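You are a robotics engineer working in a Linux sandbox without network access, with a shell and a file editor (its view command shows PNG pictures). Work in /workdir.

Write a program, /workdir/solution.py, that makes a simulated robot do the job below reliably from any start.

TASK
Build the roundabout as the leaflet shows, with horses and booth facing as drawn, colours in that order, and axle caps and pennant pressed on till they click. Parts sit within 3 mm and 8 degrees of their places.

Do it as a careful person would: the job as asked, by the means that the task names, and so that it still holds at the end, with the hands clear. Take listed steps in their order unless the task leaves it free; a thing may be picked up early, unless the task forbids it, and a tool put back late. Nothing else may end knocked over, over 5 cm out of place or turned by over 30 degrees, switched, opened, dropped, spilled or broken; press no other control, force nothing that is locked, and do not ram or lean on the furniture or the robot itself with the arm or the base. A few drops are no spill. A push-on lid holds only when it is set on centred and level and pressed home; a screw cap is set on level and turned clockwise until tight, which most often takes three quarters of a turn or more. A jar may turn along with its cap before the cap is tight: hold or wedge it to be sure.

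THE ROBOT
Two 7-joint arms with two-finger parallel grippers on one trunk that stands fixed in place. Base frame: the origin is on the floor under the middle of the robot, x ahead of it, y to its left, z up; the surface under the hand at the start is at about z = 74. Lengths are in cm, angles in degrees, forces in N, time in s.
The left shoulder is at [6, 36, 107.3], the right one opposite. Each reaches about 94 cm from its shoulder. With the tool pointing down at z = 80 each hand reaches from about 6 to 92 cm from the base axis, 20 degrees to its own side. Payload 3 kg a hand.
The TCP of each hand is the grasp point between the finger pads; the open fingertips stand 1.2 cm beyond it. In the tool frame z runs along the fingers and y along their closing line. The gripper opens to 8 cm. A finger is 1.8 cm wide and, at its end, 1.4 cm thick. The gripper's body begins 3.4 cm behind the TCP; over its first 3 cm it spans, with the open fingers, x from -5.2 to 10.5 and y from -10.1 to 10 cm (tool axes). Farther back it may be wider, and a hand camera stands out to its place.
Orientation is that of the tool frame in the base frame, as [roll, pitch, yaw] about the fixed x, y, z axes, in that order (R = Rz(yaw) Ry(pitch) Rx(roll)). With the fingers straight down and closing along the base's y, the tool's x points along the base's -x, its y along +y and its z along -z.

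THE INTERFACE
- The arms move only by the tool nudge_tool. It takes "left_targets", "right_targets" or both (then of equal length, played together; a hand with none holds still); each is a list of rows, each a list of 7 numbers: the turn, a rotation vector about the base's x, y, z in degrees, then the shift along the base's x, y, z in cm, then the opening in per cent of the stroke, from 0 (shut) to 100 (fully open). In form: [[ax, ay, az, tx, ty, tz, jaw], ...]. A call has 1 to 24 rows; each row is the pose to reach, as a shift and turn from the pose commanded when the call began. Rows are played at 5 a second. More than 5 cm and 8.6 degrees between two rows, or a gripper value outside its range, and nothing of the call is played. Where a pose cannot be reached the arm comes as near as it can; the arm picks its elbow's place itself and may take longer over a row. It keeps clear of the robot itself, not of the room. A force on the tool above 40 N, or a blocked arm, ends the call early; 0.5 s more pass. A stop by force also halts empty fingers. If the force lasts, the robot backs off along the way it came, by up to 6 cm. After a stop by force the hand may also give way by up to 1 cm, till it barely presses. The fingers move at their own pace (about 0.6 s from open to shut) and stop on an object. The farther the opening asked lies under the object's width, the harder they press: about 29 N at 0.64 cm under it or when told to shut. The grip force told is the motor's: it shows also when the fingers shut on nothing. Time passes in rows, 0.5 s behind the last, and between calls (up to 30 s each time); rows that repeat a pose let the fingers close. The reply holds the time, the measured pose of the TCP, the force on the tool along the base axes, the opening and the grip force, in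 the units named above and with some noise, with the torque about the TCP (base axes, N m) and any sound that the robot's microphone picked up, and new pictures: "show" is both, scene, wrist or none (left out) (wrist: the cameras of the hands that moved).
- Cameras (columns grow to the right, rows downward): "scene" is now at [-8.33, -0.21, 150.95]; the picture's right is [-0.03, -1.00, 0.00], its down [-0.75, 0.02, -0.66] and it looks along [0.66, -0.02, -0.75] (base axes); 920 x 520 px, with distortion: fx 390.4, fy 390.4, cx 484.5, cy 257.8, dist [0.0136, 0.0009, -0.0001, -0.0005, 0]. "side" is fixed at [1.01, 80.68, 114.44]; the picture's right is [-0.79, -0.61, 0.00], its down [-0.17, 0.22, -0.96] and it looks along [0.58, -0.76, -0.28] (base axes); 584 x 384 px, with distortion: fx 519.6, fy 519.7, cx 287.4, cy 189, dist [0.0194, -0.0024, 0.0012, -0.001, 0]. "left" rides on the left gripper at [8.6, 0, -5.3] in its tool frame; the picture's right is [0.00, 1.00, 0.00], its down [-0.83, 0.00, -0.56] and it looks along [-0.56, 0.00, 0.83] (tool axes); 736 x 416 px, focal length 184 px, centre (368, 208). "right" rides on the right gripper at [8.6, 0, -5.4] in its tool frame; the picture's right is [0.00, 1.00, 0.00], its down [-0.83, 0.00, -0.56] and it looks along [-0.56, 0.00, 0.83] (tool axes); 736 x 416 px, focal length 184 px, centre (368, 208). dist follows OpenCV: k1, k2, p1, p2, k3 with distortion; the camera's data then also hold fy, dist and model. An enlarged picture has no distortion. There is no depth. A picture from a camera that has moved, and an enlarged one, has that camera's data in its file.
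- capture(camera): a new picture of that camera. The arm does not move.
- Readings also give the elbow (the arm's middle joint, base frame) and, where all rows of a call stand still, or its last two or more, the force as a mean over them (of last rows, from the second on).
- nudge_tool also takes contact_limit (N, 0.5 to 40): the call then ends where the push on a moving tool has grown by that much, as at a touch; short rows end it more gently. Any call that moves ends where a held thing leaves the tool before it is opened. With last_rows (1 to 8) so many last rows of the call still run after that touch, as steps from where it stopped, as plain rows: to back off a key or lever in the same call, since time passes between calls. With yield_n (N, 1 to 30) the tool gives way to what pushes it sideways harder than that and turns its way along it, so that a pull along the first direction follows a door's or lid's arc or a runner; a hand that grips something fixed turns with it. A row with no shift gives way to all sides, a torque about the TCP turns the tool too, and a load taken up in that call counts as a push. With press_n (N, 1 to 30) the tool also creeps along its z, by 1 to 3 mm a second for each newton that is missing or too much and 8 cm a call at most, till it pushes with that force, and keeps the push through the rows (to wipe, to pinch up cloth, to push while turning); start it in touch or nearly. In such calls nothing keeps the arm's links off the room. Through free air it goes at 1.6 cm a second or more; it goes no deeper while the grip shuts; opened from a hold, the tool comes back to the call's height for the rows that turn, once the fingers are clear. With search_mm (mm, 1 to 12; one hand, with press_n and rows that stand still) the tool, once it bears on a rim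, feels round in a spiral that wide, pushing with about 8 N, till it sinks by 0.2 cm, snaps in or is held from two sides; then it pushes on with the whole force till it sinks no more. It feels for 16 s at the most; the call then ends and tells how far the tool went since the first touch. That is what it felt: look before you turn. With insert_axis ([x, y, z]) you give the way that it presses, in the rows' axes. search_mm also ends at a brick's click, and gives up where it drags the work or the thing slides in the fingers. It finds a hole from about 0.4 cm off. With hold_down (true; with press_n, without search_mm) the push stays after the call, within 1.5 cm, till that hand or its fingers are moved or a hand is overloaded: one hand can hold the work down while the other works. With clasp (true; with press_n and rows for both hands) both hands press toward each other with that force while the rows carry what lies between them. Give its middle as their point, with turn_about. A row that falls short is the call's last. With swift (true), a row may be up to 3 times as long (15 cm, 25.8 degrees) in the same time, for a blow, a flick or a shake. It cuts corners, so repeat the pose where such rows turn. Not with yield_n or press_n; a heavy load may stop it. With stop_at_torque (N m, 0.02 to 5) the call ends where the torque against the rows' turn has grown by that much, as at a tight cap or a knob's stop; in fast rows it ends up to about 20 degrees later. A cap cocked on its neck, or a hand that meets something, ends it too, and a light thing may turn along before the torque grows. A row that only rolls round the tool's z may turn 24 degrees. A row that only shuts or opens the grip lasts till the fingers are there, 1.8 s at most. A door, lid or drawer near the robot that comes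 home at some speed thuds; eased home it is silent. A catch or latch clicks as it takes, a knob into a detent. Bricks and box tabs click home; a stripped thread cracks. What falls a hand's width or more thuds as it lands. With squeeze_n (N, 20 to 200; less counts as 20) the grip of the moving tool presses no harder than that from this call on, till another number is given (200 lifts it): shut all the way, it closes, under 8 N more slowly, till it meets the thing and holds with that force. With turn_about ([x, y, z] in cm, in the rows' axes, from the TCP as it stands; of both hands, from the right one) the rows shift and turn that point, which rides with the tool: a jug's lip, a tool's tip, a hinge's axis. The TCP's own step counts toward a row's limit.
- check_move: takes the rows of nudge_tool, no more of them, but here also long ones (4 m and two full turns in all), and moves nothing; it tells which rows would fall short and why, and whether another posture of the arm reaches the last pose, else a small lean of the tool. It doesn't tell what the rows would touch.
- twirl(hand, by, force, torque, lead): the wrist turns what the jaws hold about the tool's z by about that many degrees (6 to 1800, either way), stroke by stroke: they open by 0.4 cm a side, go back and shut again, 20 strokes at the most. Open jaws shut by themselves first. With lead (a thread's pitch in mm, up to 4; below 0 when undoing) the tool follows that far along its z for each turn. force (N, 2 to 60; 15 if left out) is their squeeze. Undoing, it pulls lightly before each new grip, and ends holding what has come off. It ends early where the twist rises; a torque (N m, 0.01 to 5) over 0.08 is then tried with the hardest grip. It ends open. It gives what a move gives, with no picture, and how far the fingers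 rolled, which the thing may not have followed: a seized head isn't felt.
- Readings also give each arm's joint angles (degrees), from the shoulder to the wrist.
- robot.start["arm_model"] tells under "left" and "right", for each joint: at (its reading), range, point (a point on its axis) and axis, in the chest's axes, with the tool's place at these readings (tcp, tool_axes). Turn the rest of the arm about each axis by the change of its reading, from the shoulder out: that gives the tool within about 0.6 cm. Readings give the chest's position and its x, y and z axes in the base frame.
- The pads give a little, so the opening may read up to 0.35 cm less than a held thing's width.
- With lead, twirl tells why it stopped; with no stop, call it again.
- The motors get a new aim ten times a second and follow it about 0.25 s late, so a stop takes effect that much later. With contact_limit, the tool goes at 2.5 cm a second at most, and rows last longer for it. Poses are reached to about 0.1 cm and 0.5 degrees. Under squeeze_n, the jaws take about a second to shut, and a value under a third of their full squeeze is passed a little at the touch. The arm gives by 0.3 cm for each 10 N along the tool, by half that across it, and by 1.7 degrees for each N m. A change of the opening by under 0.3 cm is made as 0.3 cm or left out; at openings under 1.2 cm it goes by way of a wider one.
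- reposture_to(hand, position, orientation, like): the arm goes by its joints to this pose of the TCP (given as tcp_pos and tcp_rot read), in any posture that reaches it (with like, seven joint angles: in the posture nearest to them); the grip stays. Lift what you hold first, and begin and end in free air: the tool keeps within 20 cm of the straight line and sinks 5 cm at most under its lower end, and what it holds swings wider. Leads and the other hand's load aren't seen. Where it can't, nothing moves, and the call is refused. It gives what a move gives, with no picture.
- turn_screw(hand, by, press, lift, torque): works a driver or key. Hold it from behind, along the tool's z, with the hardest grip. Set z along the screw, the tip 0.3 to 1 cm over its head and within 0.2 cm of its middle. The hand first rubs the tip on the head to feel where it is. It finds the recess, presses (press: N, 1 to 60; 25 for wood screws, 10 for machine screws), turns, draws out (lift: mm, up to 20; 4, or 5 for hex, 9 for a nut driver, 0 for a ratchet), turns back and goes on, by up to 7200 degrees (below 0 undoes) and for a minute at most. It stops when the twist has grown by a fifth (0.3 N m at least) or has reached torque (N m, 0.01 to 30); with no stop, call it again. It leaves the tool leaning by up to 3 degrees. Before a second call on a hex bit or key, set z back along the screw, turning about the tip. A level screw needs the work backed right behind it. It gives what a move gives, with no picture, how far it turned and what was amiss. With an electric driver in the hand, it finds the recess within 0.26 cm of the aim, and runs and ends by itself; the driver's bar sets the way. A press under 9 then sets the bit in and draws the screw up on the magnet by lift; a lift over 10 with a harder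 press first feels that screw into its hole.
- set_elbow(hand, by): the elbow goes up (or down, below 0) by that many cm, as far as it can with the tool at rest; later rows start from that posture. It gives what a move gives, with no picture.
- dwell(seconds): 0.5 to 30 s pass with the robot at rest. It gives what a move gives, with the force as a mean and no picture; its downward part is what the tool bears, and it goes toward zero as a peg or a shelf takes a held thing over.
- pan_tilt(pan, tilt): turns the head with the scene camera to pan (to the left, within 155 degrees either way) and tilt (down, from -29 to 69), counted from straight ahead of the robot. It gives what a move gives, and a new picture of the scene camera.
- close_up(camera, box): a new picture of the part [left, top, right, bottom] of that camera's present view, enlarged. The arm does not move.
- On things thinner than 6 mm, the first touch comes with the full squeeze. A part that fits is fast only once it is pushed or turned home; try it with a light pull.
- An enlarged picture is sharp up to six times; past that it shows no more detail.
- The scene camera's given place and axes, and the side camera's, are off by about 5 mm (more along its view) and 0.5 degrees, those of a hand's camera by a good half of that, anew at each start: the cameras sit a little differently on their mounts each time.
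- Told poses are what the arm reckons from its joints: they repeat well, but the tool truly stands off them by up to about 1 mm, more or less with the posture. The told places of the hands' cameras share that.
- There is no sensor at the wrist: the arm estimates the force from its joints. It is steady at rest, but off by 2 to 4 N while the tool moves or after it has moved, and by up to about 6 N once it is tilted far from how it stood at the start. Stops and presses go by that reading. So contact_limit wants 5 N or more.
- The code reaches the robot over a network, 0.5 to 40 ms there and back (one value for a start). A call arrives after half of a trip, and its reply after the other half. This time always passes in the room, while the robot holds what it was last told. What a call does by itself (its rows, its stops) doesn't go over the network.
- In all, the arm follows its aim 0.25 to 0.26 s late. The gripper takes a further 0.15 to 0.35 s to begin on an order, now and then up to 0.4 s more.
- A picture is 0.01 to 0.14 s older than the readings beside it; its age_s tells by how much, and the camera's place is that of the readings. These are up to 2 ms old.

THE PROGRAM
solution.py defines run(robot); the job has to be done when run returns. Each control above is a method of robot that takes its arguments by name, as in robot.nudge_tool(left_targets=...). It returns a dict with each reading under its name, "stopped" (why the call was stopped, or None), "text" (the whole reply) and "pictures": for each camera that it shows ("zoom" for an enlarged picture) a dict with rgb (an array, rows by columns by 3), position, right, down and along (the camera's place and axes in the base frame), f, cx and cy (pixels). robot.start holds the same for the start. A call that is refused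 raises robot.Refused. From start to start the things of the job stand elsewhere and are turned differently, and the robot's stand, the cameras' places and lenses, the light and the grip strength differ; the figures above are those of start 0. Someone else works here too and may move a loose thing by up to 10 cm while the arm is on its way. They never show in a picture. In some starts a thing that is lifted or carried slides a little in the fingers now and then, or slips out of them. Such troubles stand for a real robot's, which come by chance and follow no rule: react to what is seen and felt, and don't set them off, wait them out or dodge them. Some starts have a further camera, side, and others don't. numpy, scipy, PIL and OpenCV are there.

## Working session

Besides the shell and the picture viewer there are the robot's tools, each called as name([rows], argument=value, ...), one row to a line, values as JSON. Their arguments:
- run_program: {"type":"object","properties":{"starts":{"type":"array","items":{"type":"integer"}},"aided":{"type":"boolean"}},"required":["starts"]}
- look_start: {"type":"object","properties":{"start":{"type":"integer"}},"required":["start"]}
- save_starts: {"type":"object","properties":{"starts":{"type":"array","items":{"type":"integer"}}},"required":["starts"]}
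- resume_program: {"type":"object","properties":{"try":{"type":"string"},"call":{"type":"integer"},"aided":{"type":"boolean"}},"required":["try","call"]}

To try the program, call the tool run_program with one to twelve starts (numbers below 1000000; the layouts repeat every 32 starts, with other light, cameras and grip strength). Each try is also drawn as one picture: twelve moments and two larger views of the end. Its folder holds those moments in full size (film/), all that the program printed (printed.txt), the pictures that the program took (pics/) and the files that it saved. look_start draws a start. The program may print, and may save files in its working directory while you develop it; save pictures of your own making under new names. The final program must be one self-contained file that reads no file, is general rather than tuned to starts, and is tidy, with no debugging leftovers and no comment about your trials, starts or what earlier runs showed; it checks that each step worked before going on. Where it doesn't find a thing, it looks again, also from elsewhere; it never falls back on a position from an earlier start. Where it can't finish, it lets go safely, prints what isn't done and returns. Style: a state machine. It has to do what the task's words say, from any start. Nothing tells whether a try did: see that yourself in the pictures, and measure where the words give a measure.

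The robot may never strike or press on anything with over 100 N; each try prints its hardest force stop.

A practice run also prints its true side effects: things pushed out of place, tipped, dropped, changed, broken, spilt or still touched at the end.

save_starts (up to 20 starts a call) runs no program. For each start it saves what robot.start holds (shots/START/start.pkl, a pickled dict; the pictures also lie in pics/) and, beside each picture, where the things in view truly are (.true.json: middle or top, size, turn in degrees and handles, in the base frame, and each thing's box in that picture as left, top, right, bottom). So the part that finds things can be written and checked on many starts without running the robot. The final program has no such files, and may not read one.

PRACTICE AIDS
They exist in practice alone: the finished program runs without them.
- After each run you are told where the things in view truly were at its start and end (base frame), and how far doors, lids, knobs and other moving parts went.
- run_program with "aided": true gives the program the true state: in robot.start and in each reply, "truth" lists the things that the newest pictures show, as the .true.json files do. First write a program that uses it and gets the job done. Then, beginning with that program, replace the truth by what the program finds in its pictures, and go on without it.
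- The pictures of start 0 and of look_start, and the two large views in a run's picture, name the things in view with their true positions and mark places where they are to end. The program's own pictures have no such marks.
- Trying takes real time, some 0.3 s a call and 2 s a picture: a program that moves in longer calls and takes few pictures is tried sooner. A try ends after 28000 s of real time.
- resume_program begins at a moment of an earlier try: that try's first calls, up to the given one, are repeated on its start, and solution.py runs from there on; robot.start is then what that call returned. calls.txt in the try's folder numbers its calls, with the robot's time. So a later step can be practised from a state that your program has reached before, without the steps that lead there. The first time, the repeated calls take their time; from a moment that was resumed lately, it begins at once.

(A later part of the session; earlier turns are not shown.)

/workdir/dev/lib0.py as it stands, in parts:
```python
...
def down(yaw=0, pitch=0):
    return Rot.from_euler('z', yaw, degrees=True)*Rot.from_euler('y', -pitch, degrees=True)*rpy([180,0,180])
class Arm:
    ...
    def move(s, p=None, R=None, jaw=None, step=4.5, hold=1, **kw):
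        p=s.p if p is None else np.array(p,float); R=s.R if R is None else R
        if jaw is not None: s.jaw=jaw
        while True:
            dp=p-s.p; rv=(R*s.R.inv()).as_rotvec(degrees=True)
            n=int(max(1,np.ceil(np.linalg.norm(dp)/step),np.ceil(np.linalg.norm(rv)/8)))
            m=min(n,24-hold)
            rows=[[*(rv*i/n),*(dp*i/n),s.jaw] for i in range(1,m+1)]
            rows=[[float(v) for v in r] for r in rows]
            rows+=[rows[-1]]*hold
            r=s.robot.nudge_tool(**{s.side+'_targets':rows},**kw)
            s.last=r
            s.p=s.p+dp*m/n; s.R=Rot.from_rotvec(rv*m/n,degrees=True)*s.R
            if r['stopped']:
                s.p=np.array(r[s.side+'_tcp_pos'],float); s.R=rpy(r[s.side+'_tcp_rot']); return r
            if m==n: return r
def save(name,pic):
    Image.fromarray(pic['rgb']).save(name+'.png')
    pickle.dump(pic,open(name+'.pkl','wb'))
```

```bash
cd /workdir; ls -R runs | head -60; cat runs/003_start0/calls.txt; head -30 runs/003_start0/printed.txt
```

```text
runs:
003_start0

runs/003_start0:
calls.txt
film
film.png
leaf_hand.pkl
leaf_hand.png
leaf_hand0.pkl
leaf_hand0.png
leaf_hand1.pkl
leaf_hand1.png
leaf_hand2.pkl
leaf_hand2.png
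leaf_scene.pkl
leaf_scene.png
pics
printed.txt
solution.py

runs/003_start0/film:
00_0s.png
01_0s.png
02_0s.png
03_6s.png
04_6s.png
05_6s.png
06_6s.png
07_6s.png
08_6s.png
09_6s.png
10_6s.png
11_6s.png

runs/003_start0/pics:
000_left.json
000_left.png
000_right.json
000_right.png
000_scene.json
000_scene.png
000_side.json
000_side.png
002_zoom.json
002_zoom.png
003_right.json
003_right.png
005_zoom.json
005_zoom.png
006_zoom.json
006_zoom.png
007_zoom.json
007_zoom.png
1 2.6 s nudge_tool
2 2.6 s close_up
3 5.7 s nudge_tool
4 5.8 s close_up
5 6.0 s close_up
6 6.2 s close_up
t: 2.6
left_tcp_pos: [44.95, 49.95, 107.97]
left_tcp_rot: [180.0, 0.1, 180.0]
left_force: [0.5, -0.8, -3.2]
left_wrist_torque: [0.14, 0.25, -0.03]
left_opening: 7.99
left_grasp_force: 0.0
left_joint angles: [-8.3, -24.2, -10.6, 141.9, -4.8, 61.9, -15.7]
left_elbow: [0.31, 36.7, 139.49]
right_tcp_pos: [48.08, -33.26, 108.12]
right_tcp_rot: [180.0, 0.0, -179.9]
right_force: [-0.4, -0.1, -0.7]
right_wrist_torque: [0.01, 0.01, -0.18]
right_opening: 7.99
right_grasp_force: 0.0
right_joint angles: [0.4, -22.4, 3.1, 140.5, 1.3, 61.9, 2.5]
right_elbow: [1.62, -35.59, 139.7]
left joints allow a turn about the tool's z of: [240.0, -190.0]
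chest position: [-0.0, -0.0, 107.31]
chest axes: [[1.0, 0.0002, 0.0], [-0.0002, 1.0, 0.0], [0.0, 0.0, 1.0]]
head pan, tilt: [-1.5, 48.5]
4.33 times; it has an f, cx and cy of its own
{'position': array([ -8.34,  -0.21, 150.95]), 'right': array([-0.0259, -0.9997,  0.    ]), 'down': array([-0.7488,  0.0194, -0.6625]), 'along': array([ 0.6623, -0.0172, -0.749 ]), 'f': 1689.4, 'cx': 543.9, 'cy': 745.6, 'age_s': 0.101, 'rgb': (518, 920, 3)}
t: 5.7
left_tcp_pos: [44.98, 49.98, 108.01]
left_tcp_rot: [180.0, 0.0, 180.0]
left_force: [0.5, -1.2, -2.4]
left_wrist_torque: [0.11, 0.19, 0.07]
left_opening: 7.99
left_grasp_force: 0.1
```

View /workdir/runs/003_start0/film.png

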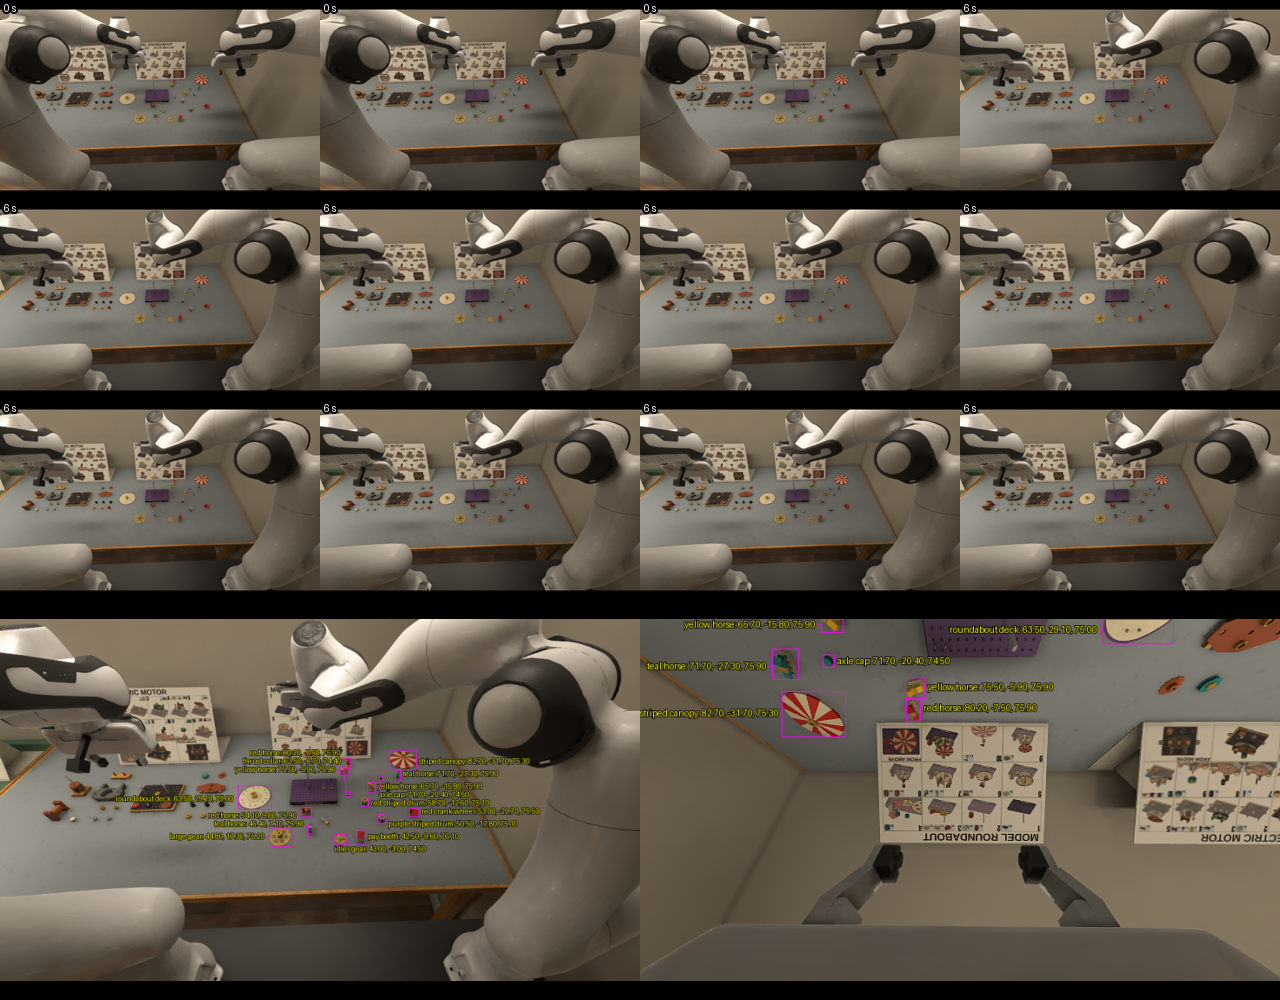

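View /workdir/runs/003_start0/leaf_scene.png

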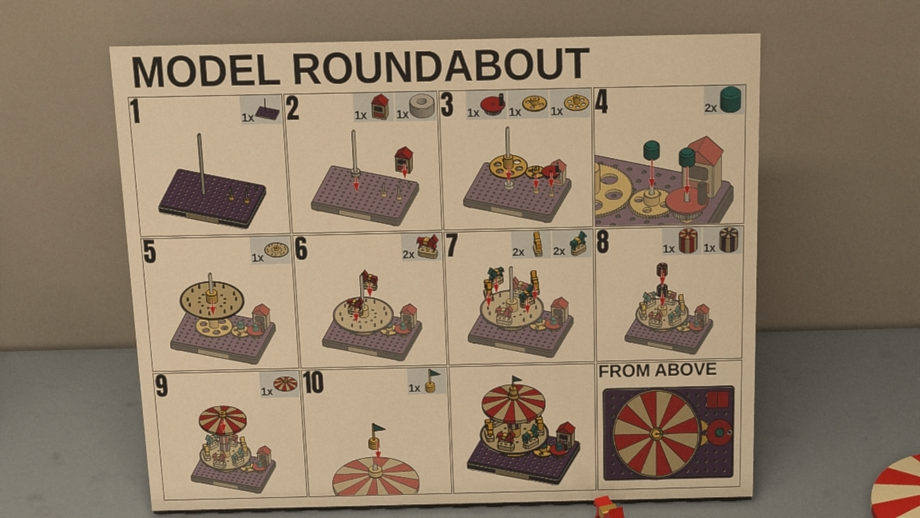

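```bash
cd /workdir; cat >> dev/lib0.py <<'E'
def ray(pic,u,v):
    d=pic['along']+pic['right']*(u-pic['cx'])/pic['f']+pic['down']*(v-pic['cy'])/pic['f']
    return d/np.linalg.norm(d)
def onz(pic,u,v,z):
    d=ray(pic,u,v); return pic['position']+d*(z-pic['position'][2])/d[2]
def proj(pic,P):
    d=np.asarray(P,float)-pic['position']; z=d@pic['along']
    return np.stack([pic['cx']+pic['f']*(d@pic['right'])/z,pic['cy']+pic['f']*(d@pic['down'])/z],-1)
E
python3 - <<'E'
import sys; sys.path.insert(0,'dev')
from lib0 import *
p=pickle.load(open('runs/003_start0/leaf_scene.pkl','rb'))
h=pickle.load(open('runs/003_start0/leaf_hand.pkl','rb'))
def tri(a,ua,b,ub):
    A=np.zeros((3,3));B=np.zeros(3)
    for q,u in((a,ua),(b,ub)):
        d=ray(q,*u);M=np.eye(3)-np.outer(d,d);A+=M;B+=M@q['position']
    return np.linalg.solve(A,B)
print(onz(p,153,512,74),onz(p,752,497,74))
s=736/640
print(tri(p,(110,46),h,((1044-640)*s,(843-619)*s)),tri(p,(761,33),h,((880-640)*s,(843-619)*s)))
E
```

```text
[82.00543227 24.53878684 74.        ] [ 82.52175751 -17.12307451  74.        ]
[ 97.64712281  24.25842631 100.22508281] [ 96.89462065 -16.574826   100.58959556]
```

```bash
cd /workdir; cat dev/lib0.py > solution.py; cat >> solution.py <<'E'
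def run(robot):
    L=Arm(robot,'left'); R=Arm(robot,'right')
    r=L.move([45,55,108])
    bl=np.array([82.0,24.5,74]); ex=np.array([0.012,-1,0]); ey=np.array([15,0,26.4])/30.36
    R.move([65,-10,108],down(0,26))
    for row in range(3):
        for col in (range(4) if row%2==0 else range(3,-1,-1)):
            c=bl+ex*(0.9+9.95*(col+.5))+ey*(0.7+8.8*(2.5-row))
            pitch=[26,20,0][row]
            Rt=down(0,pitch)
            al=Rt.apply([-0.5632,0,0.8264]); cam=c-al*[15,15.5,18][row]
            tcp=cam-Rt.apply([8.6,0,-5.4])
            r=R.move(tcp,Rt,show='wrist',hold=2)
            print(row,col,tcp,r['stopped'],r['right_tcp_pos'])
            pic=r['pictures']['right']
            pts=[c+ex*a*5.2+ey*b*4.6 for a in(-1,1) for b in(-1,1)]
            uv=proj(pic,pts); box=[int(uv[:,0].min()),int(uv[:,1].min()),int(uv[:,0].max()),int(uv[:,1].max())]
            r=robot.close_up(camera='right',box=box)
            z=r['pictures']['zoom']; print(r['text'])
            Image.fromarray(z['rgb'][::-1,::-1]).save(f'panel{row*4+col+1}.png')
            pickle.dump(z,open(f'panel{row*4+col+1}.pkl','wb'))
E
```

```text
(no output)
```

run_program(starts=[0], aided=true)

```text
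start 0: the program ran to its end; ended at 26 s after 26 calls; force stops 0; side effects: none; picture: runs/004_start0/film.png
truly, at the start (base frame, cm): thrust collar middle [63.5, -6.7, 74.4], turned 61.0 degrees; large gear middle [44.8, 17.3, 75.2], turned 26.0 degrees; idler gear middle [43.0, -3.0, 74.5], turned -11.0 degrees; red crank wheel middle [53.0, -29.7, 75.5], turned 108.0 degrees; pay booth middle [42.5, -9.6, 76.1], turned 164.0 degrees; roundabout deck middle [63.5, 29.1, 75.0], turned -28.0 degrees; red horse middle [54.1, 9.0, 75.9], turned 98.0 degrees; teal horse middle [71.7, -27.3, 75.9], turned 158.0 degrees; yellow horse middle [75.5, -5.9, 75.9], turned -77.0 degrees; red horse middle [80.2, -7.5, 75.9], turned -162.0 degrees; teal horse middle [46.4, 7.1, 75.9], turned 178.0 degrees; yellow horse middle [65.7, -15.8, 75.9], turned -148.0 degrees; purple striped drum middle [50.5, -17.8, 75.1], turned 42.0 degrees; red striped drum middle [58.7, -12.6, 75.1], turned 60.0 degrees; striped canopy middle [82.7, -31.7, 75.3], turned -91.0 degrees; axle cap middle [71.7, -20.4, 74.5], turned 88.0 degrees
truly, at the end (base frame, cm): thrust collar middle [63.5, -6.7, 74.4], turned 61.0 degrees; large gear middle [44.8, 17.3, 75.2], turned 26.0 degrees; idler gear middle [43.0, -3.0, 74.5], turned -11.0 degrees; red crank wheel middle [53.0, -29.7, 75.5], turned 108.0 degrees; pay booth middle [42.5, -9.6, 76.1], turned 164.0 degrees; roundabout deck middle [63.5, 29.1, 75.0], turned -28.0 degrees; red horse middle [54.1, 9.0, 75.9], turned 98.0 degrees; teal horse middle [71.7, -27.3, 75.9], turned 158.0 degrees; yellow horse middle [75.5, -5.9, 75.9], turned -77.0 degrees; red horse middle [80.2, -7.5, 75.9], turned -162.0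 degrees; teal horse middle [46.4, 7.1, 75.9], turned 178.0 degrees; yellow horse middle [65.7, -15.8, 75.9], turned -148.0 degrees; purple striped drum middle [50.5, -17.8, 75.1], turned 42.0 degrees; red striped drum middle [58.7, -12.6, 75.1], turned 60.0 degrees; striped canopy middle [82.7, -31.7, 75.3], turned -91.0 degrees; axle cap middle [71.7, -20.4, 74.5], turned 88.0 degrees
0 0 [ 90.35568717  18.625      100.093726  ] None [80.95, 7.95, 102.95]
5.94 times; it has an f, cx and cy of its own
0 1 [ 90.47508717   8.675      100.093726  ] None [81.04, -1.92, 103.02]
6.03 times; it has an f, cx and cy of its own
0 2 [ 90.59448717  -1.275      100.093726  ] None [81.17, -11.92, 102.98]
6.03 times; it has an f, cx and cy of its own
0 3 [ 90.71388717 -11.225      100.093726  ] None [81.36, -21.82, 103.01]
6.03 times; it has an f, cx and cy of its own
1 3 [ 86.64040912 -11.225       93.00500128] None [77.26, -21.86, 95.91]
6.03 times; it has an f, cx and cy of its own
1 2 [86.52100912 -1.275      93.00500128] None [77.09, -11.95, 95.89]
6.03 times; it has an f, cx and cy of its own
1 1 [86.40160912  8.675      93.00500128] None [77.0, -1.96, 95.88]
6.03 times; it has an f, cx and cy of its own
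1 0 [86.28220912 18.625      93.00500128] None [76.87, 7.96, 95.88]
6.03 times; it has an f, cx and cy of its own
2 0 [83.05266285 18.625      87.90998261] None [73.6, 7.98, 90.77]
6.21 times; it has an f, cx and cy of its own
2 1 [83.17206285  8.675      87.90998261] None [73.7, -2.03, 90.79]
6.21 times; it has an f, cx and cy of its own
2 2 [83.29146285 -1.275      87.90998261] None [73.92, -11.9, 90.84]
6.21 times; it has an f, cx and cy of its own
2 3 [ 83.41086285 -11.225       87.90998261] None [74.03, -21.87, 90.83]
6.21 times; it has an f, cx and cy of its own
```

```bash
cd /workdir; python3 - <<'E'
s=open('dev/lib0.py').read()
s=s.replace("""            if r['stopped']:
""","""            if r['stopped'] or np.linalg.norm(s.p-r[s.side+'_tcp_pos'])>0.6:
                print('SHORT',s.p,r['stopped'],r['text'])
""")
open('dev/lib0.py','w').write(s)
E
cat dev/lib0.py > solution.py; cat >> solution.py <<'E'
def run(robot):
    L=Arm(robot,'left'); R=Arm(robot,'right')
    bl=np.array([82.0,24.5,74]); ex=np.array([0.012,-1,0]); ey=np.array([15,0,26.4])/30.36
    for A,cols in ((L,[0,1]),(R,[2,3])):
      A.move([65,A.p[1],108],down(0,26))
      for row in range(3):
        for col in cols:
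            c=bl+ex*(0.9+9.95*(col+.5))+ey*(0.7+8.8*(2.5-row))
            pitch=[26,20,0][row]
            Rt=down(0,pitch)
            al=Rt.apply([-0.5632,0,0.8264]); cam=c-al*[15,15.5,18][row]
            tcp=cam-Rt.apply([8.6,0,-5.4])
            r=A.move(tcp,Rt,show='wrist',hold=2)
            print(row,col,tcp,r['stopped'],r[A.side+'_tcp_pos'])
            pic=r['pictures'][A.side]
            pts=[c+ex*a*5.2+ey*b*4.6 for a in(-1,1) for b in(-1,1)]
            uv=proj(pic,pts); box=[int(uv[:,0].min()),int(uv[:,1].min()),int(uv[:,0].max()),int(uv[:,1].max())]
            r=robot.close_up(camera=A.side,box=box)
            z=r['pictures']['zoom']; print(r['text'])
            Image.fromarray(z['rgb'][::-1,::-1]).save(f'panel{row*4+col+1}.png')
            pickle.dump(z,open(f'panel{row*4+col+1}.pkl','wb'))
      A.move([70,A.p[1],105]); A.move([45,55 if A is L else -40,108],down())
E
```

```text
(no output)
```

run_program(starts=[0], aided=true)

```text
start 0: the program ran to its end; ended at 33 s after 30 calls; force stops 0; side effects: none; picture: runs/005_start0/film.png
truly, at the start (base frame, cm): thrust collar middle [63.5, -6.7, 74.4], turned 61.0 degrees; large gear middle [44.8, 17.3, 75.2], turned 26.0 degrees; idler gear middle [43.0, -3.0, 74.5], turned -11.0 degrees; red crank wheel middle [53.0, -29.7, 75.5], turned 108.0 degrees; pay booth middle [42.5, -9.6, 76.1], turned 164.0 degrees; roundabout deck middle [63.5, 29.1, 75.0], turned -28.0 degrees; red horse middle [54.1, 9.0, 75.9], turned 98.0 degrees; teal horse middle [71.7, -27.3, 75.9], turned 158.0 degrees; yellow horse middle [75.5, -5.9, 75.9], turned -77.0 degrees; red horse middle [80.2, -7.5, 75.9], turned -162.0 degrees; teal horse middle [46.4, 7.1, 75.9], turned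 178.0 degrees; yellow horse middle [65.7, -15.8, 75.9], turned -148.0 degrees; purple striped drum middle [50.5, -17.8, 75.1], turned 42.0 degrees; red striped drum middle [58.7, -12.6, 75.1], turned 60.0 degrees; striped canopy middle [82.7, -31.7, 75.3], turned -91.0 degrees; axle cap middle [71.7, -20.4, 74.5], turned 88.0 degrees
truly, at the end (base frame, cm): thrust collar middle [63.5, -6.7, 74.4], turned 61.0 degrees; large gear middle [44.8, 17.3, 75.2], turned 26.0 degrees; idler gear middle [43.0, -3.0, 74.5], turned -11.0 degrees; red crank wheel middle [53.0, -29.7, 75.5], turned 108.0 degrees; pay booth middle [42.5, -9.6, 76.1], turned 164.0 degrees; roundabout deck middle [63.5, 29.1, 75.0], turned -28.0 degrees; red horse middle [54.1, 9.0, 75.9], turned 98.0 degrees; teal horse middle [71.7, -27.3, 75.9], turned 158.0 degrees; yellow horse middle [75.5, -5.9, 75.9], turned -77.0 degrees; red horse middle [80.2, -7.5, 75.9], turned -162.0 degrees; teal horse middle [46.4, 7.1, 75.9], turned 178.0 degrees; yellow horse middle [65.7, -15.8, 75.9], turned -148.0 degrees; purple striped drum middle [50.5, -17.8, 75.1], turned 42.0 degrees; red striped drum middle [58.7, -12.6, 75.1], turned 60.0 degrees; striped canopy middle [82.7, -31.7, 75.3], turned -91.0 degrees; axle cap middle [71.7, -20.4, 74.5], turned 88.0 degrees
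0.01, -0.0, 107.31]
chest axes: [[1.0, 0.0, 0.0], [0.0, 1.0, 0.0001], [0.0, -0.0001, 1.0]]
head pan, tilt: [-1.5, 48.5]
1 2 [86.52100912 -1.275      93.00500128] None [88.76, -7.22, 97.16]
3.85 times; it has an f, cx and cy of its own
1 3 [ 86.64040912 -11.225       93.00500128] None [86.6, -11.2, 93.05]
3.82 times; it has an f, cx and cy of its own
SHORT [83.29146285 -1.275      87.90998261] None t: 27.4
left_tcp_pos: [45.04, 54.96, 108.05]
left_tcp_rot: [-179.8, 0.2, -179.8]
left_force: [0.7, -0.6, -2.6]
left_wrist_torque: [0.06, 0.25, 0.02]
left_opening: 7.99
left_grasp_force: 0.1
left_joint angles: [-9.8, -20.8, -15.1, 138.5, -5.8, 61.6, -21.1]
left_elbow: [1.9, 37.5, 139.71]
right_tcp_pos: [84.99, -6.82, 90.7]
right_tcp_rot: [-179.7, 11.1, -180.0]
right_force: [1.5, -0.8, -0.4]
right_wrist_torque: [0.05, 0.11, -0.11]
right_opening: 7.99
right_grasp_force: 0.1
right_joint angles: [19.1, 74.3, 7.8, 25.8, -12.5, 70.1, 23.8]
right_elbow: [36.48, -24.31, 108.01]
right hand out of reach, approached as far as the arm can: row 2 (row 2: the arm is stretched; short by 2.5 cm and 4.0 degrees)
right joints allow a turn about the tool's z of: [100.0, -230.0]
chest position: [0.01, -0.0, 107.31]
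chest axes: [[1.0, 0.0001, 0.0], [-0.0001, 1.0, 0.0], [0.0, 0.0, 1.0]]
head pan, tilt: [-1.5, 48.5]
2 2 [83.29146285 -1.275      87.90998261] None [84.99, -6.82, 90.7]
4.78 times; it has an f, cx and cy of its own
SHORT [ 83.41086285 -11.225       87.90998261] None t: 28.5
left_tcp_pos: [45.05, 54.95, 108.05]
left_tcp_rot: [-179.8, 0.2, -179.9]
left_force: [0.7, 0.0, -3.4]
left_wrist_torque: [0.03, 0.27, 0.02]
left_opening: 7.99
left_grasp_force: 0.1
left_joint angles: [-9.8, -20.8, -15.1, 138.5, -5.8, 61.6, -21.1]
left_elbow: [1.9, 37.5, 139.71]
right_tcp_pos: [84.04, -9.11, 89.3]
right_tcp_rot: [179.7, 5.5, -179.9]
right_force: [0.4, -0.7, -0.5]
right_wrist_torque: [-0.01, 0.07, -0.17]
right_opening: 7.99
right_grasp_force: 0.1
right_joint angles: [18.5, 71.9, 2.8, 30.5, -4.4, 72.4, 20.3]
right_elbow: [36.81, -25.31, 109.3]
right hand out of reach, approached as far as the arm can: row 2 (row 2: the arm is stretched; short by 2.6 cm and 6.0 degrees)
right joints allow a turn about the tool's z of: [100.0, -230.0]
chest position: [0.01, -0.01, 107.31]
chest axes: [[1.0, -0.0001, 0.0], [0.0001, 1.0, 0.0001], [0.0, -0.0001, 1.0]]
head pan, tilt: [-1.5, 48.5]
2 3 [ 83.41086285 -11.225       87.90998261] None [84.04, -9.11, 89.3]
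4.90 times; it has an f, cx and cy of its own
```

```bash
cd /workdir; python3 - <<'E'
import sys; sys.path.insert(0,'dev')
from lib0 import *
ims=[]
for i in range(1,13):
    im=np.array(Image.open(f'runs/005_start0/panel{i}.png'))[:,100:640]
    ims.append(cv2.resize(im,None,fx=1.6,fy=1.6,interpolation=cv2.INTER_CUBIC))
for k in range(3):
    a=ims[4*k:4*k+4]
    Image.fromarray(np.vstack([np.hstack(a[:2]),np.hstack(a[2:])])).save(f'dev/pan{k}.png')
E
```

```text
(no output)
```

View /workdir/dev/pan0.png

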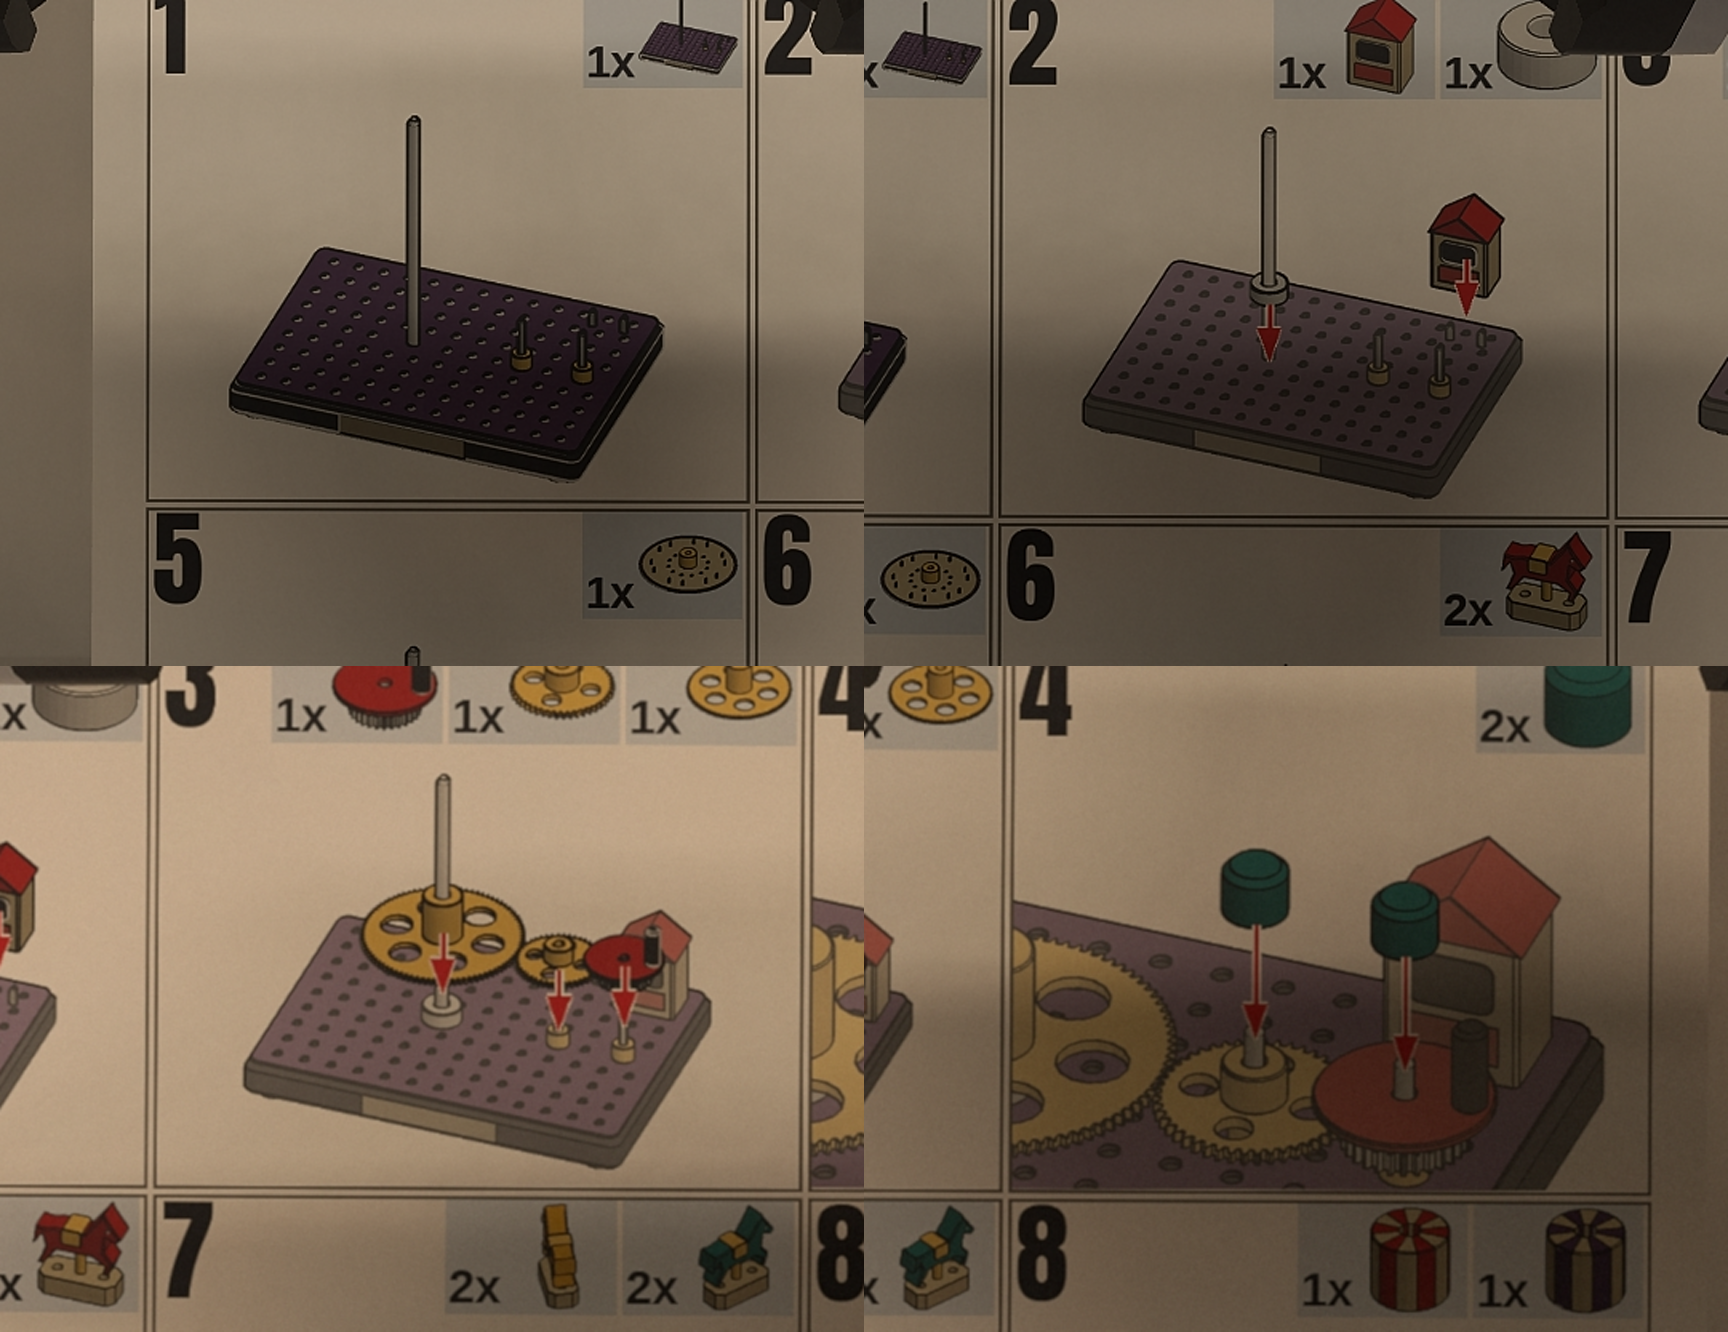

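View /workdir/dev/pan1.png

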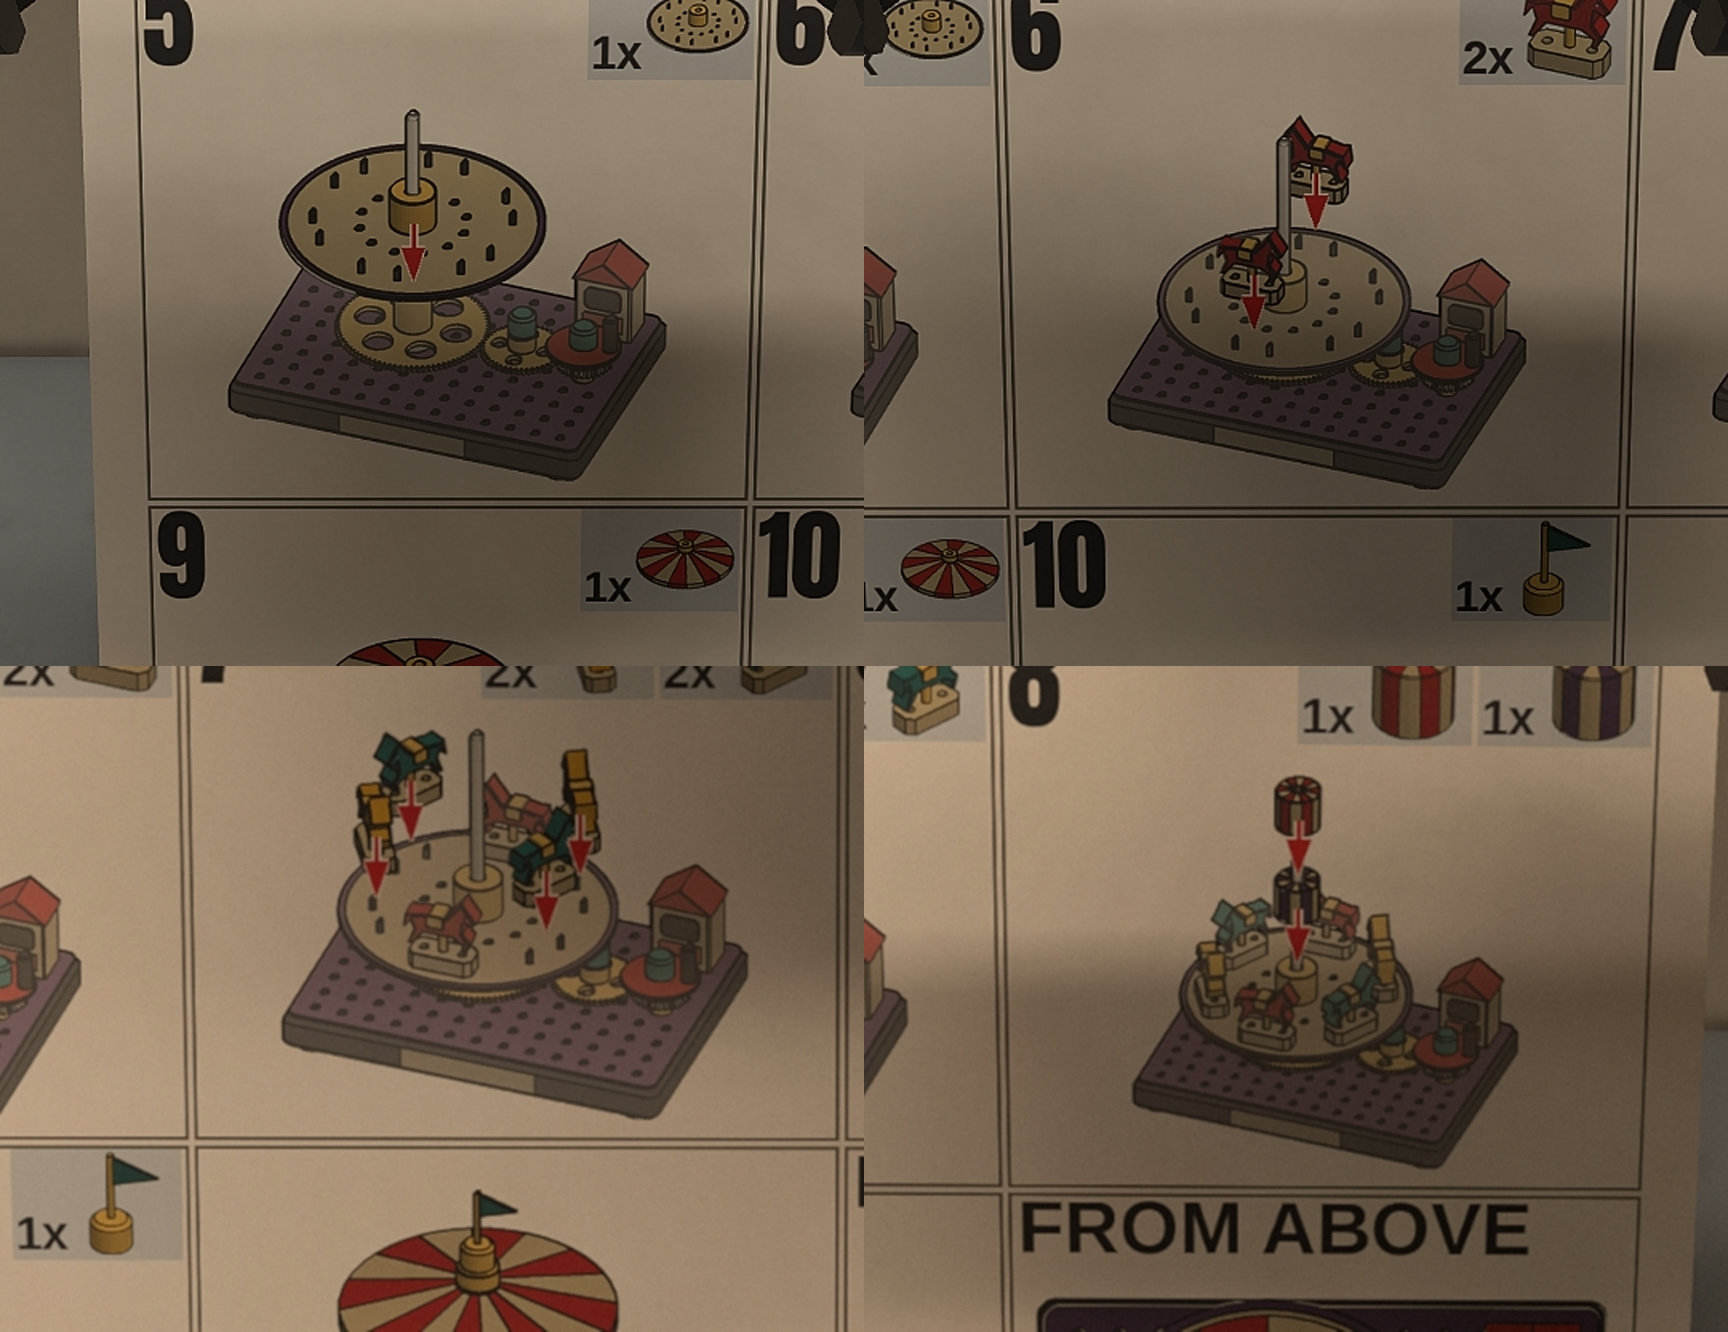

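View /workdir/dev/pan2.png

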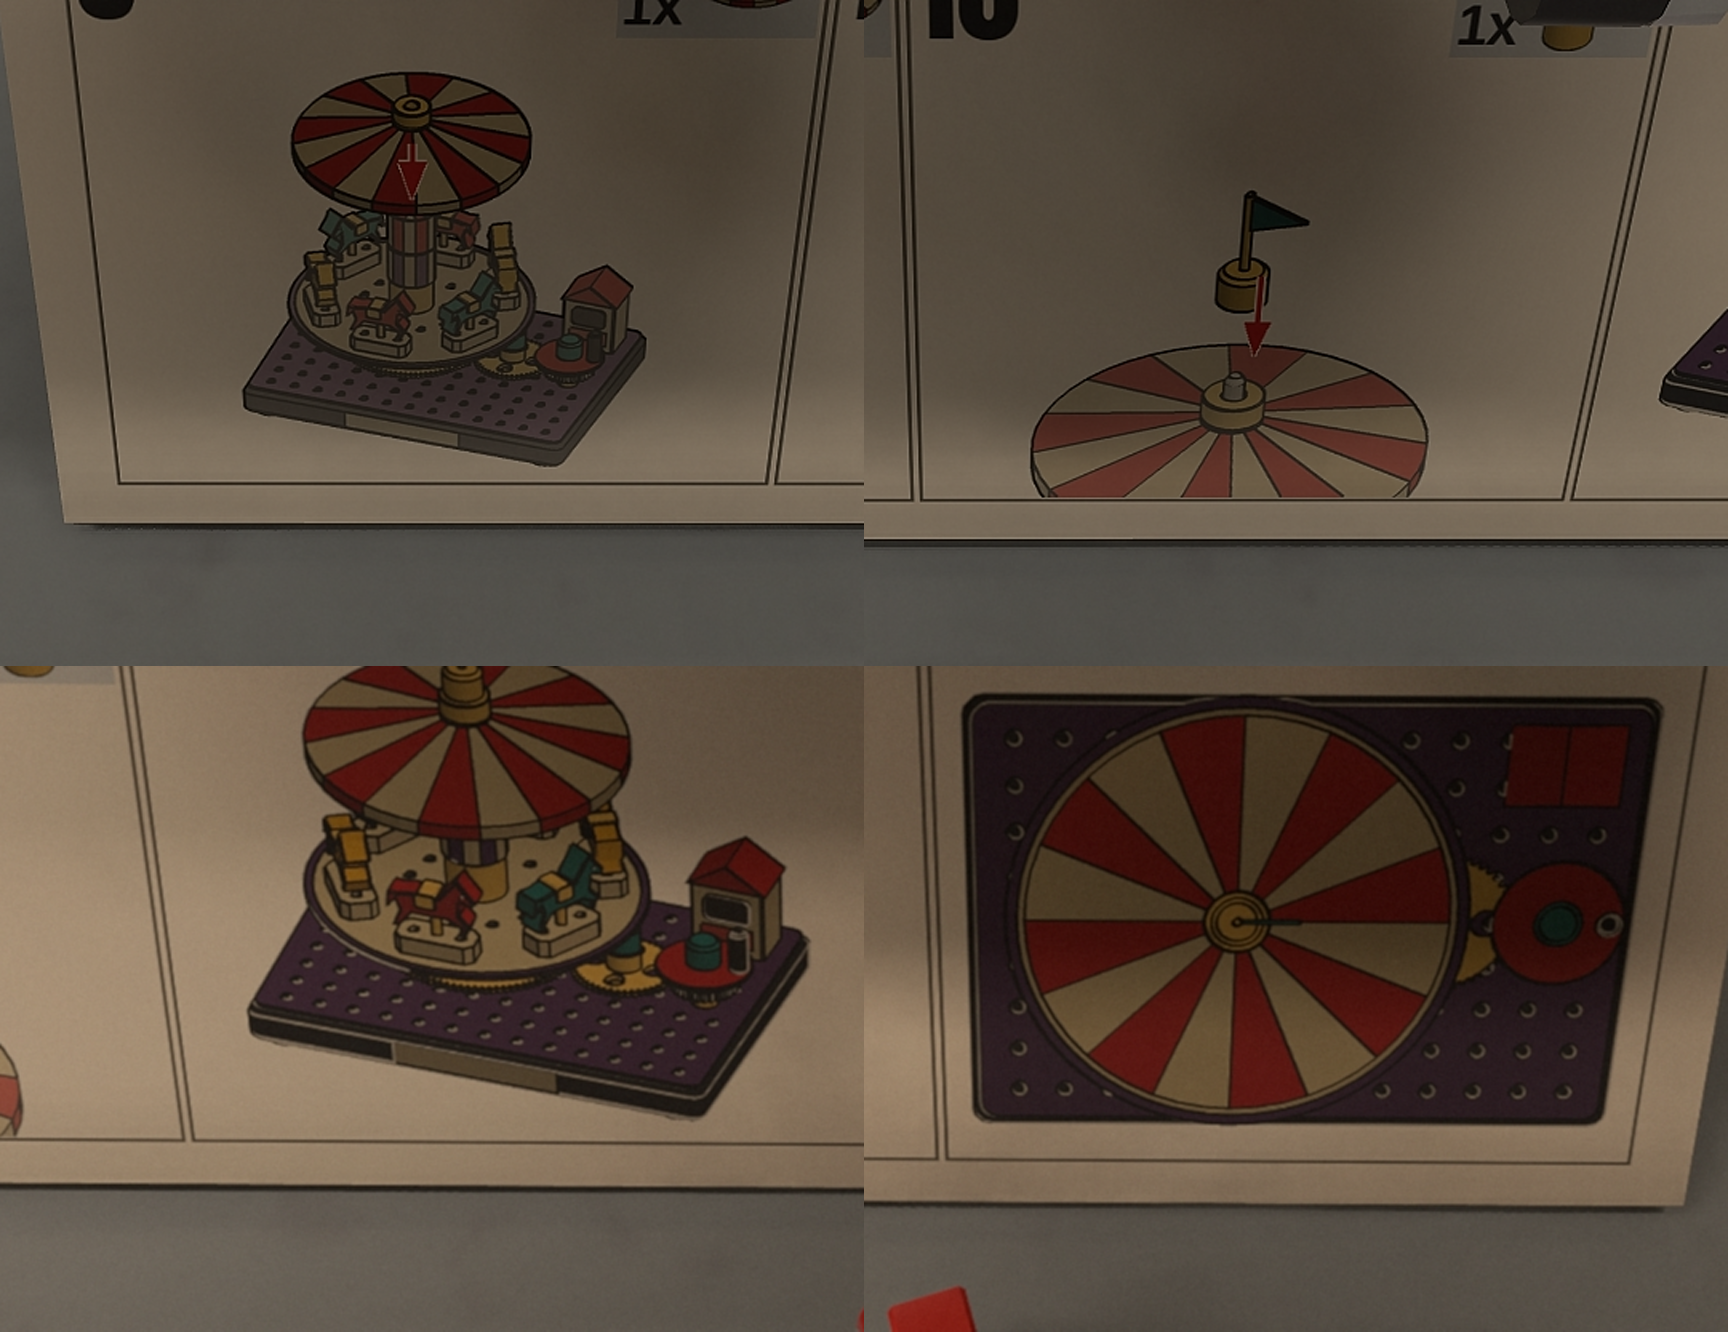

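```bash
cd /workdir; python3 - <<'E'
import json,glob
seen={}
for s in range(32):
    names={}
    for f in glob.glob(f'shots/{s}/pics/*.true.json'):
        for t in json.load(open(f))['things']:
            names[(t['name'],tuple(t['centre']))]=t
            seen.setdefault(t['name'],t)
    print(s,len(names),end='; ')
print()
for k,t in seen.items(): print(t)
E
```

```text
0 16; 1 16; 2 16; 3 16; 4 16; 5 16; 6 16; 7 16; 8 16; 9 16; 10 16; 11 16; 12 16; 13 16; 14 16; 15 16; 16 16; 17 16; 18 16; 19 16; 20 16; 21 16; 22 16; 23 16; 24 16; 25 16; 26 16; 27 16; 28 16; 29 16; 30 16; 31 16; 
{'name': 'thrust collar', 'centre': [63.5, -6.7, 74.4], 'size': [1.8, 1.8, 0.8], 'yaw': 61.0, 'tilt': 0, 'foot_top_z': [74.0, 74.8], 'box': [299, 228, 307, 233]}
{'name': 'large gear', 'centre': [44.8, 17.3, 75.2], 'size': [7.0, 7.0, 2.4], 'yaw': 26.0, 'tilt': 0, 'foot_top_z': [74.0, 76.4], 'box': [287, 283, 333, 310]}
{'name': 'idler gear', 'centre': [43.0, -3.0, 74.5], 'size': [3.7, 3.7, 1.1], 'yaw': -11.0, 'tilt': 0, 'foot_top_z': [74.0, 75.1], 'box': [369, 255, 389, 265]}
{'name': 'red crank wheel', 'centre': [53.0, -29.7, 75.5], 'size': [3.6, 3.6, 3.0], 'yaw': 108.0, 'tilt': 0, 'foot_top_z': [74.0, 77.0], 'box': [387, 205, 401, 217]}
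{'name': 'pay booth', 'centre': [42.5, -9.6, 76.1], 'size': [3.0, 2.2, 4.3], 'yaw': 164.0, 'tilt': 0, 'foot_top_z': [74.0, 78.3], 'box': [388, 230, 406, 254]}
{'name': 'roundabout deck', 'centre': [63.5, 29.1, 75.0], 'size': [12.3, 12.3, 2.0], 'yaw': -28.0, 'tilt': 0, 'foot_top_z': [74.0, 76.0], 'box': [138, 276, 215, 312]}
{'name': 'red horse', 'centre': [54.1, 9.0, 75.9], 'size': [3.3, 1.4, 3.9], 'yaw': 98.0, 'tilt': 0, 'foot_top_z': [74.0, 77.9], 'box': [288, 249, 301, 270]}
{'name': 'teal horse', 'centre': [71.7, -27.3, 75.9], 'size': [3.3, 1.4, 3.9], 'yaw': 158.0, 'tilt': 0, 'foot_top_z': [74.0, 77.9], 'box': [319, 190, 329, 205]}
{'name': 'yellow horse', 'centre': [75.5, -5.9, 75.9], 'size': [3.3, 1.4, 3.9], 'yaw': -77.0, 'tilt': 0, 'foot_top_z': [74.0, 77.9], 'box': [255, 205, 264, 225]}
{'name': 'purple striped drum', 'centre': [50.5, -17.8, 75.1], 'size': [2.4, 2.4, 2.2], 'yaw': 42.0, 'tilt': 0, 'foot_top_z': [74.0, 76.2], 'box': [374, 220, 386, 232]}
{'name': 'red striped drum', 'centre': [58.7, -12.6, 75.1], 'size': [2.4, 2.4, 2.2], 'yaw': 60.0, 'tilt': 0, 'foot_top_z': [74.0, 76.2], 'box': [331, 219, 341, 232]}
{'name': 'striped canopy', 'centre': [82.7, -31.7, 75.3], 'size': [11.4, 11.4, 2.7], 'yaw': -91.0, 'tilt': 0, 'foot_top_z': [74.0, 76.7], 'box': [278, 182, 320, 199]}
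{'name': 'axle cap', 'centre': [71.7, -20.4, 74.5], 'size': [1.3, 1.3, 1.1], 'yaw': 88.0, 'tilt': 0, 'foot_top_z': [74.0, 75.1], 'box': [305, 205, 311, 211]}
```

```bash
cd /workdir; cat >> dev/lib0.py <<'E'
def zoom(robot,arm,P,size,name):
    """close-up of a sphere of given radius round P"""
    Rt=arm.R; cam=arm.p+Rt.apply([8.6,0,-5.35])
    pic=dict(position=cam,right=Rt.apply([0,1,0]),down=Rt.apply([-.8264,0,-.5632]),along=Rt.apply([-.5632,0,.8264]),f=183.7,cx=368,cy=208)
    uv=proj(pic,P); z=(np.array(P)-cam)@pic['along']; h=max(size*183.7/z,34.7); w=h*736/416
    u=np.clip(uv[0],w,736-w); v=np.clip(uv[1],h,416-h)
    r=robot.close_up(camera=arm.side,box=[int(round(t)) for t in (u-w,v-h,u+w,v+h)])
    z=r['pictures']['zoom']; z['tcp']=np.array(r[arm.side+'_tcp_pos']); z['rot']=np.array(r[arm.side+'_tcp_rot']); z['side']=arm.side
    z['cmd_p']=arm.p.copy(); z['cmd_R']=arm.R.as_matrix(); z['joints']=r[arm.side+'_joint angles']
    Image.fromarray(z['rgb'][::-1,::-1]).save(name+'.png'); pickle.dump(z,open(name+'.pkl','wb'))
    return z
E
python3 - <<'E'
import sys; sys.path.insert(0,'dev')
from lib0 import *
d=pickle.load(open('shots/0/start.pkl','rb'))
p=d['pictures']['scene']
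for uv,z in [((418,231),75.5),((484,230),75.5),((416,261),75.5),((485,260),75.5),((467,291),74.5),((558,245),74.5),((548,229),74.5),((443,245),75.5)]:
    print(uv,onz(p,*uv,z))
E
cat dev/lib0.py > solution.py; cat >> solution.py <<'E'
def run(robot):
    L=Arm(robot,'left'); R=Arm(robot,'right')
    L.move([60,30,100])
    for yaw in (0,-60):
        L.move([63.5,29.1,83],down(yaw),hold=3); zoom(robot,L,[63.5,29.1,75],5.5,f'deck{yaw}')
        zoom(robot,L,[63.5,29.1,75],2,f'deckz{yaw}')
    L.move([60,30,95]); L.move([45,55,108],down())
    R.move([45,-10,95])
    parts=dict(booth=(42.5,-9.6,76.1),idler=(43,-3,74.5),horseT=(46.4,7.1,75.9),gear=(44.8,17.3,75.2),pennant=(49.5,1.5,75.5),drumR=(58.7,-12.6,75.1),collar=(63.5,-6.7,74.4),horseY=(65.7,-15.8,75.9),cap=(71.7,-20.4,74.5),canopy=(82.7,-31.7,75.3),crank=(53,-29.7,75.5),drumP=(50.5,-17.8,75.1))
    for n,P in parts.items():
        for yaw in (0,70):
            R.move([P[0],P[1],81],down(yaw),hold=3)
            zoom(robot,R,P,{'canopy':5.5,'gear':3.5}.get(n,2.5),f'{n}{yaw}')
    R.move([55,0,92],down())
    for i,(x,y,z,yaw) in enumerate([(62,4,91,0),(66,6,91,60),(66,6,91,-60),(57,4,84,0)]):
        R.move([x,y,z],down(yaw),hold=3)
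        zoom(robot,R,[65,6,77],9,f'base{i}')
        zoom(robot,R,[66,0,77],2,f'basez{i}')
        zoom(robot,R,[65,8.5,85],2,f'mast{i}')
E
```

```text
(418, 231) [68.67055675 16.08505312 75.5       ]
(484, 230) [68.59586282 -2.04743651 75.5       ]
(416, 261) [57.73450892 15.64602505 75.5       ]
(485, 260) [57.6204222  -2.03118222 75.5       ]
(467, 291) [48.59874863  2.58565642 74.5       ]
(558, 245) [ 63.35183883 -21.84499056  74.5       ]
(548, 229) [ 69.55374736 -19.97450538  74.5       ]
(443, 245) [63.19947998  8.98414876 75.5       ]
```

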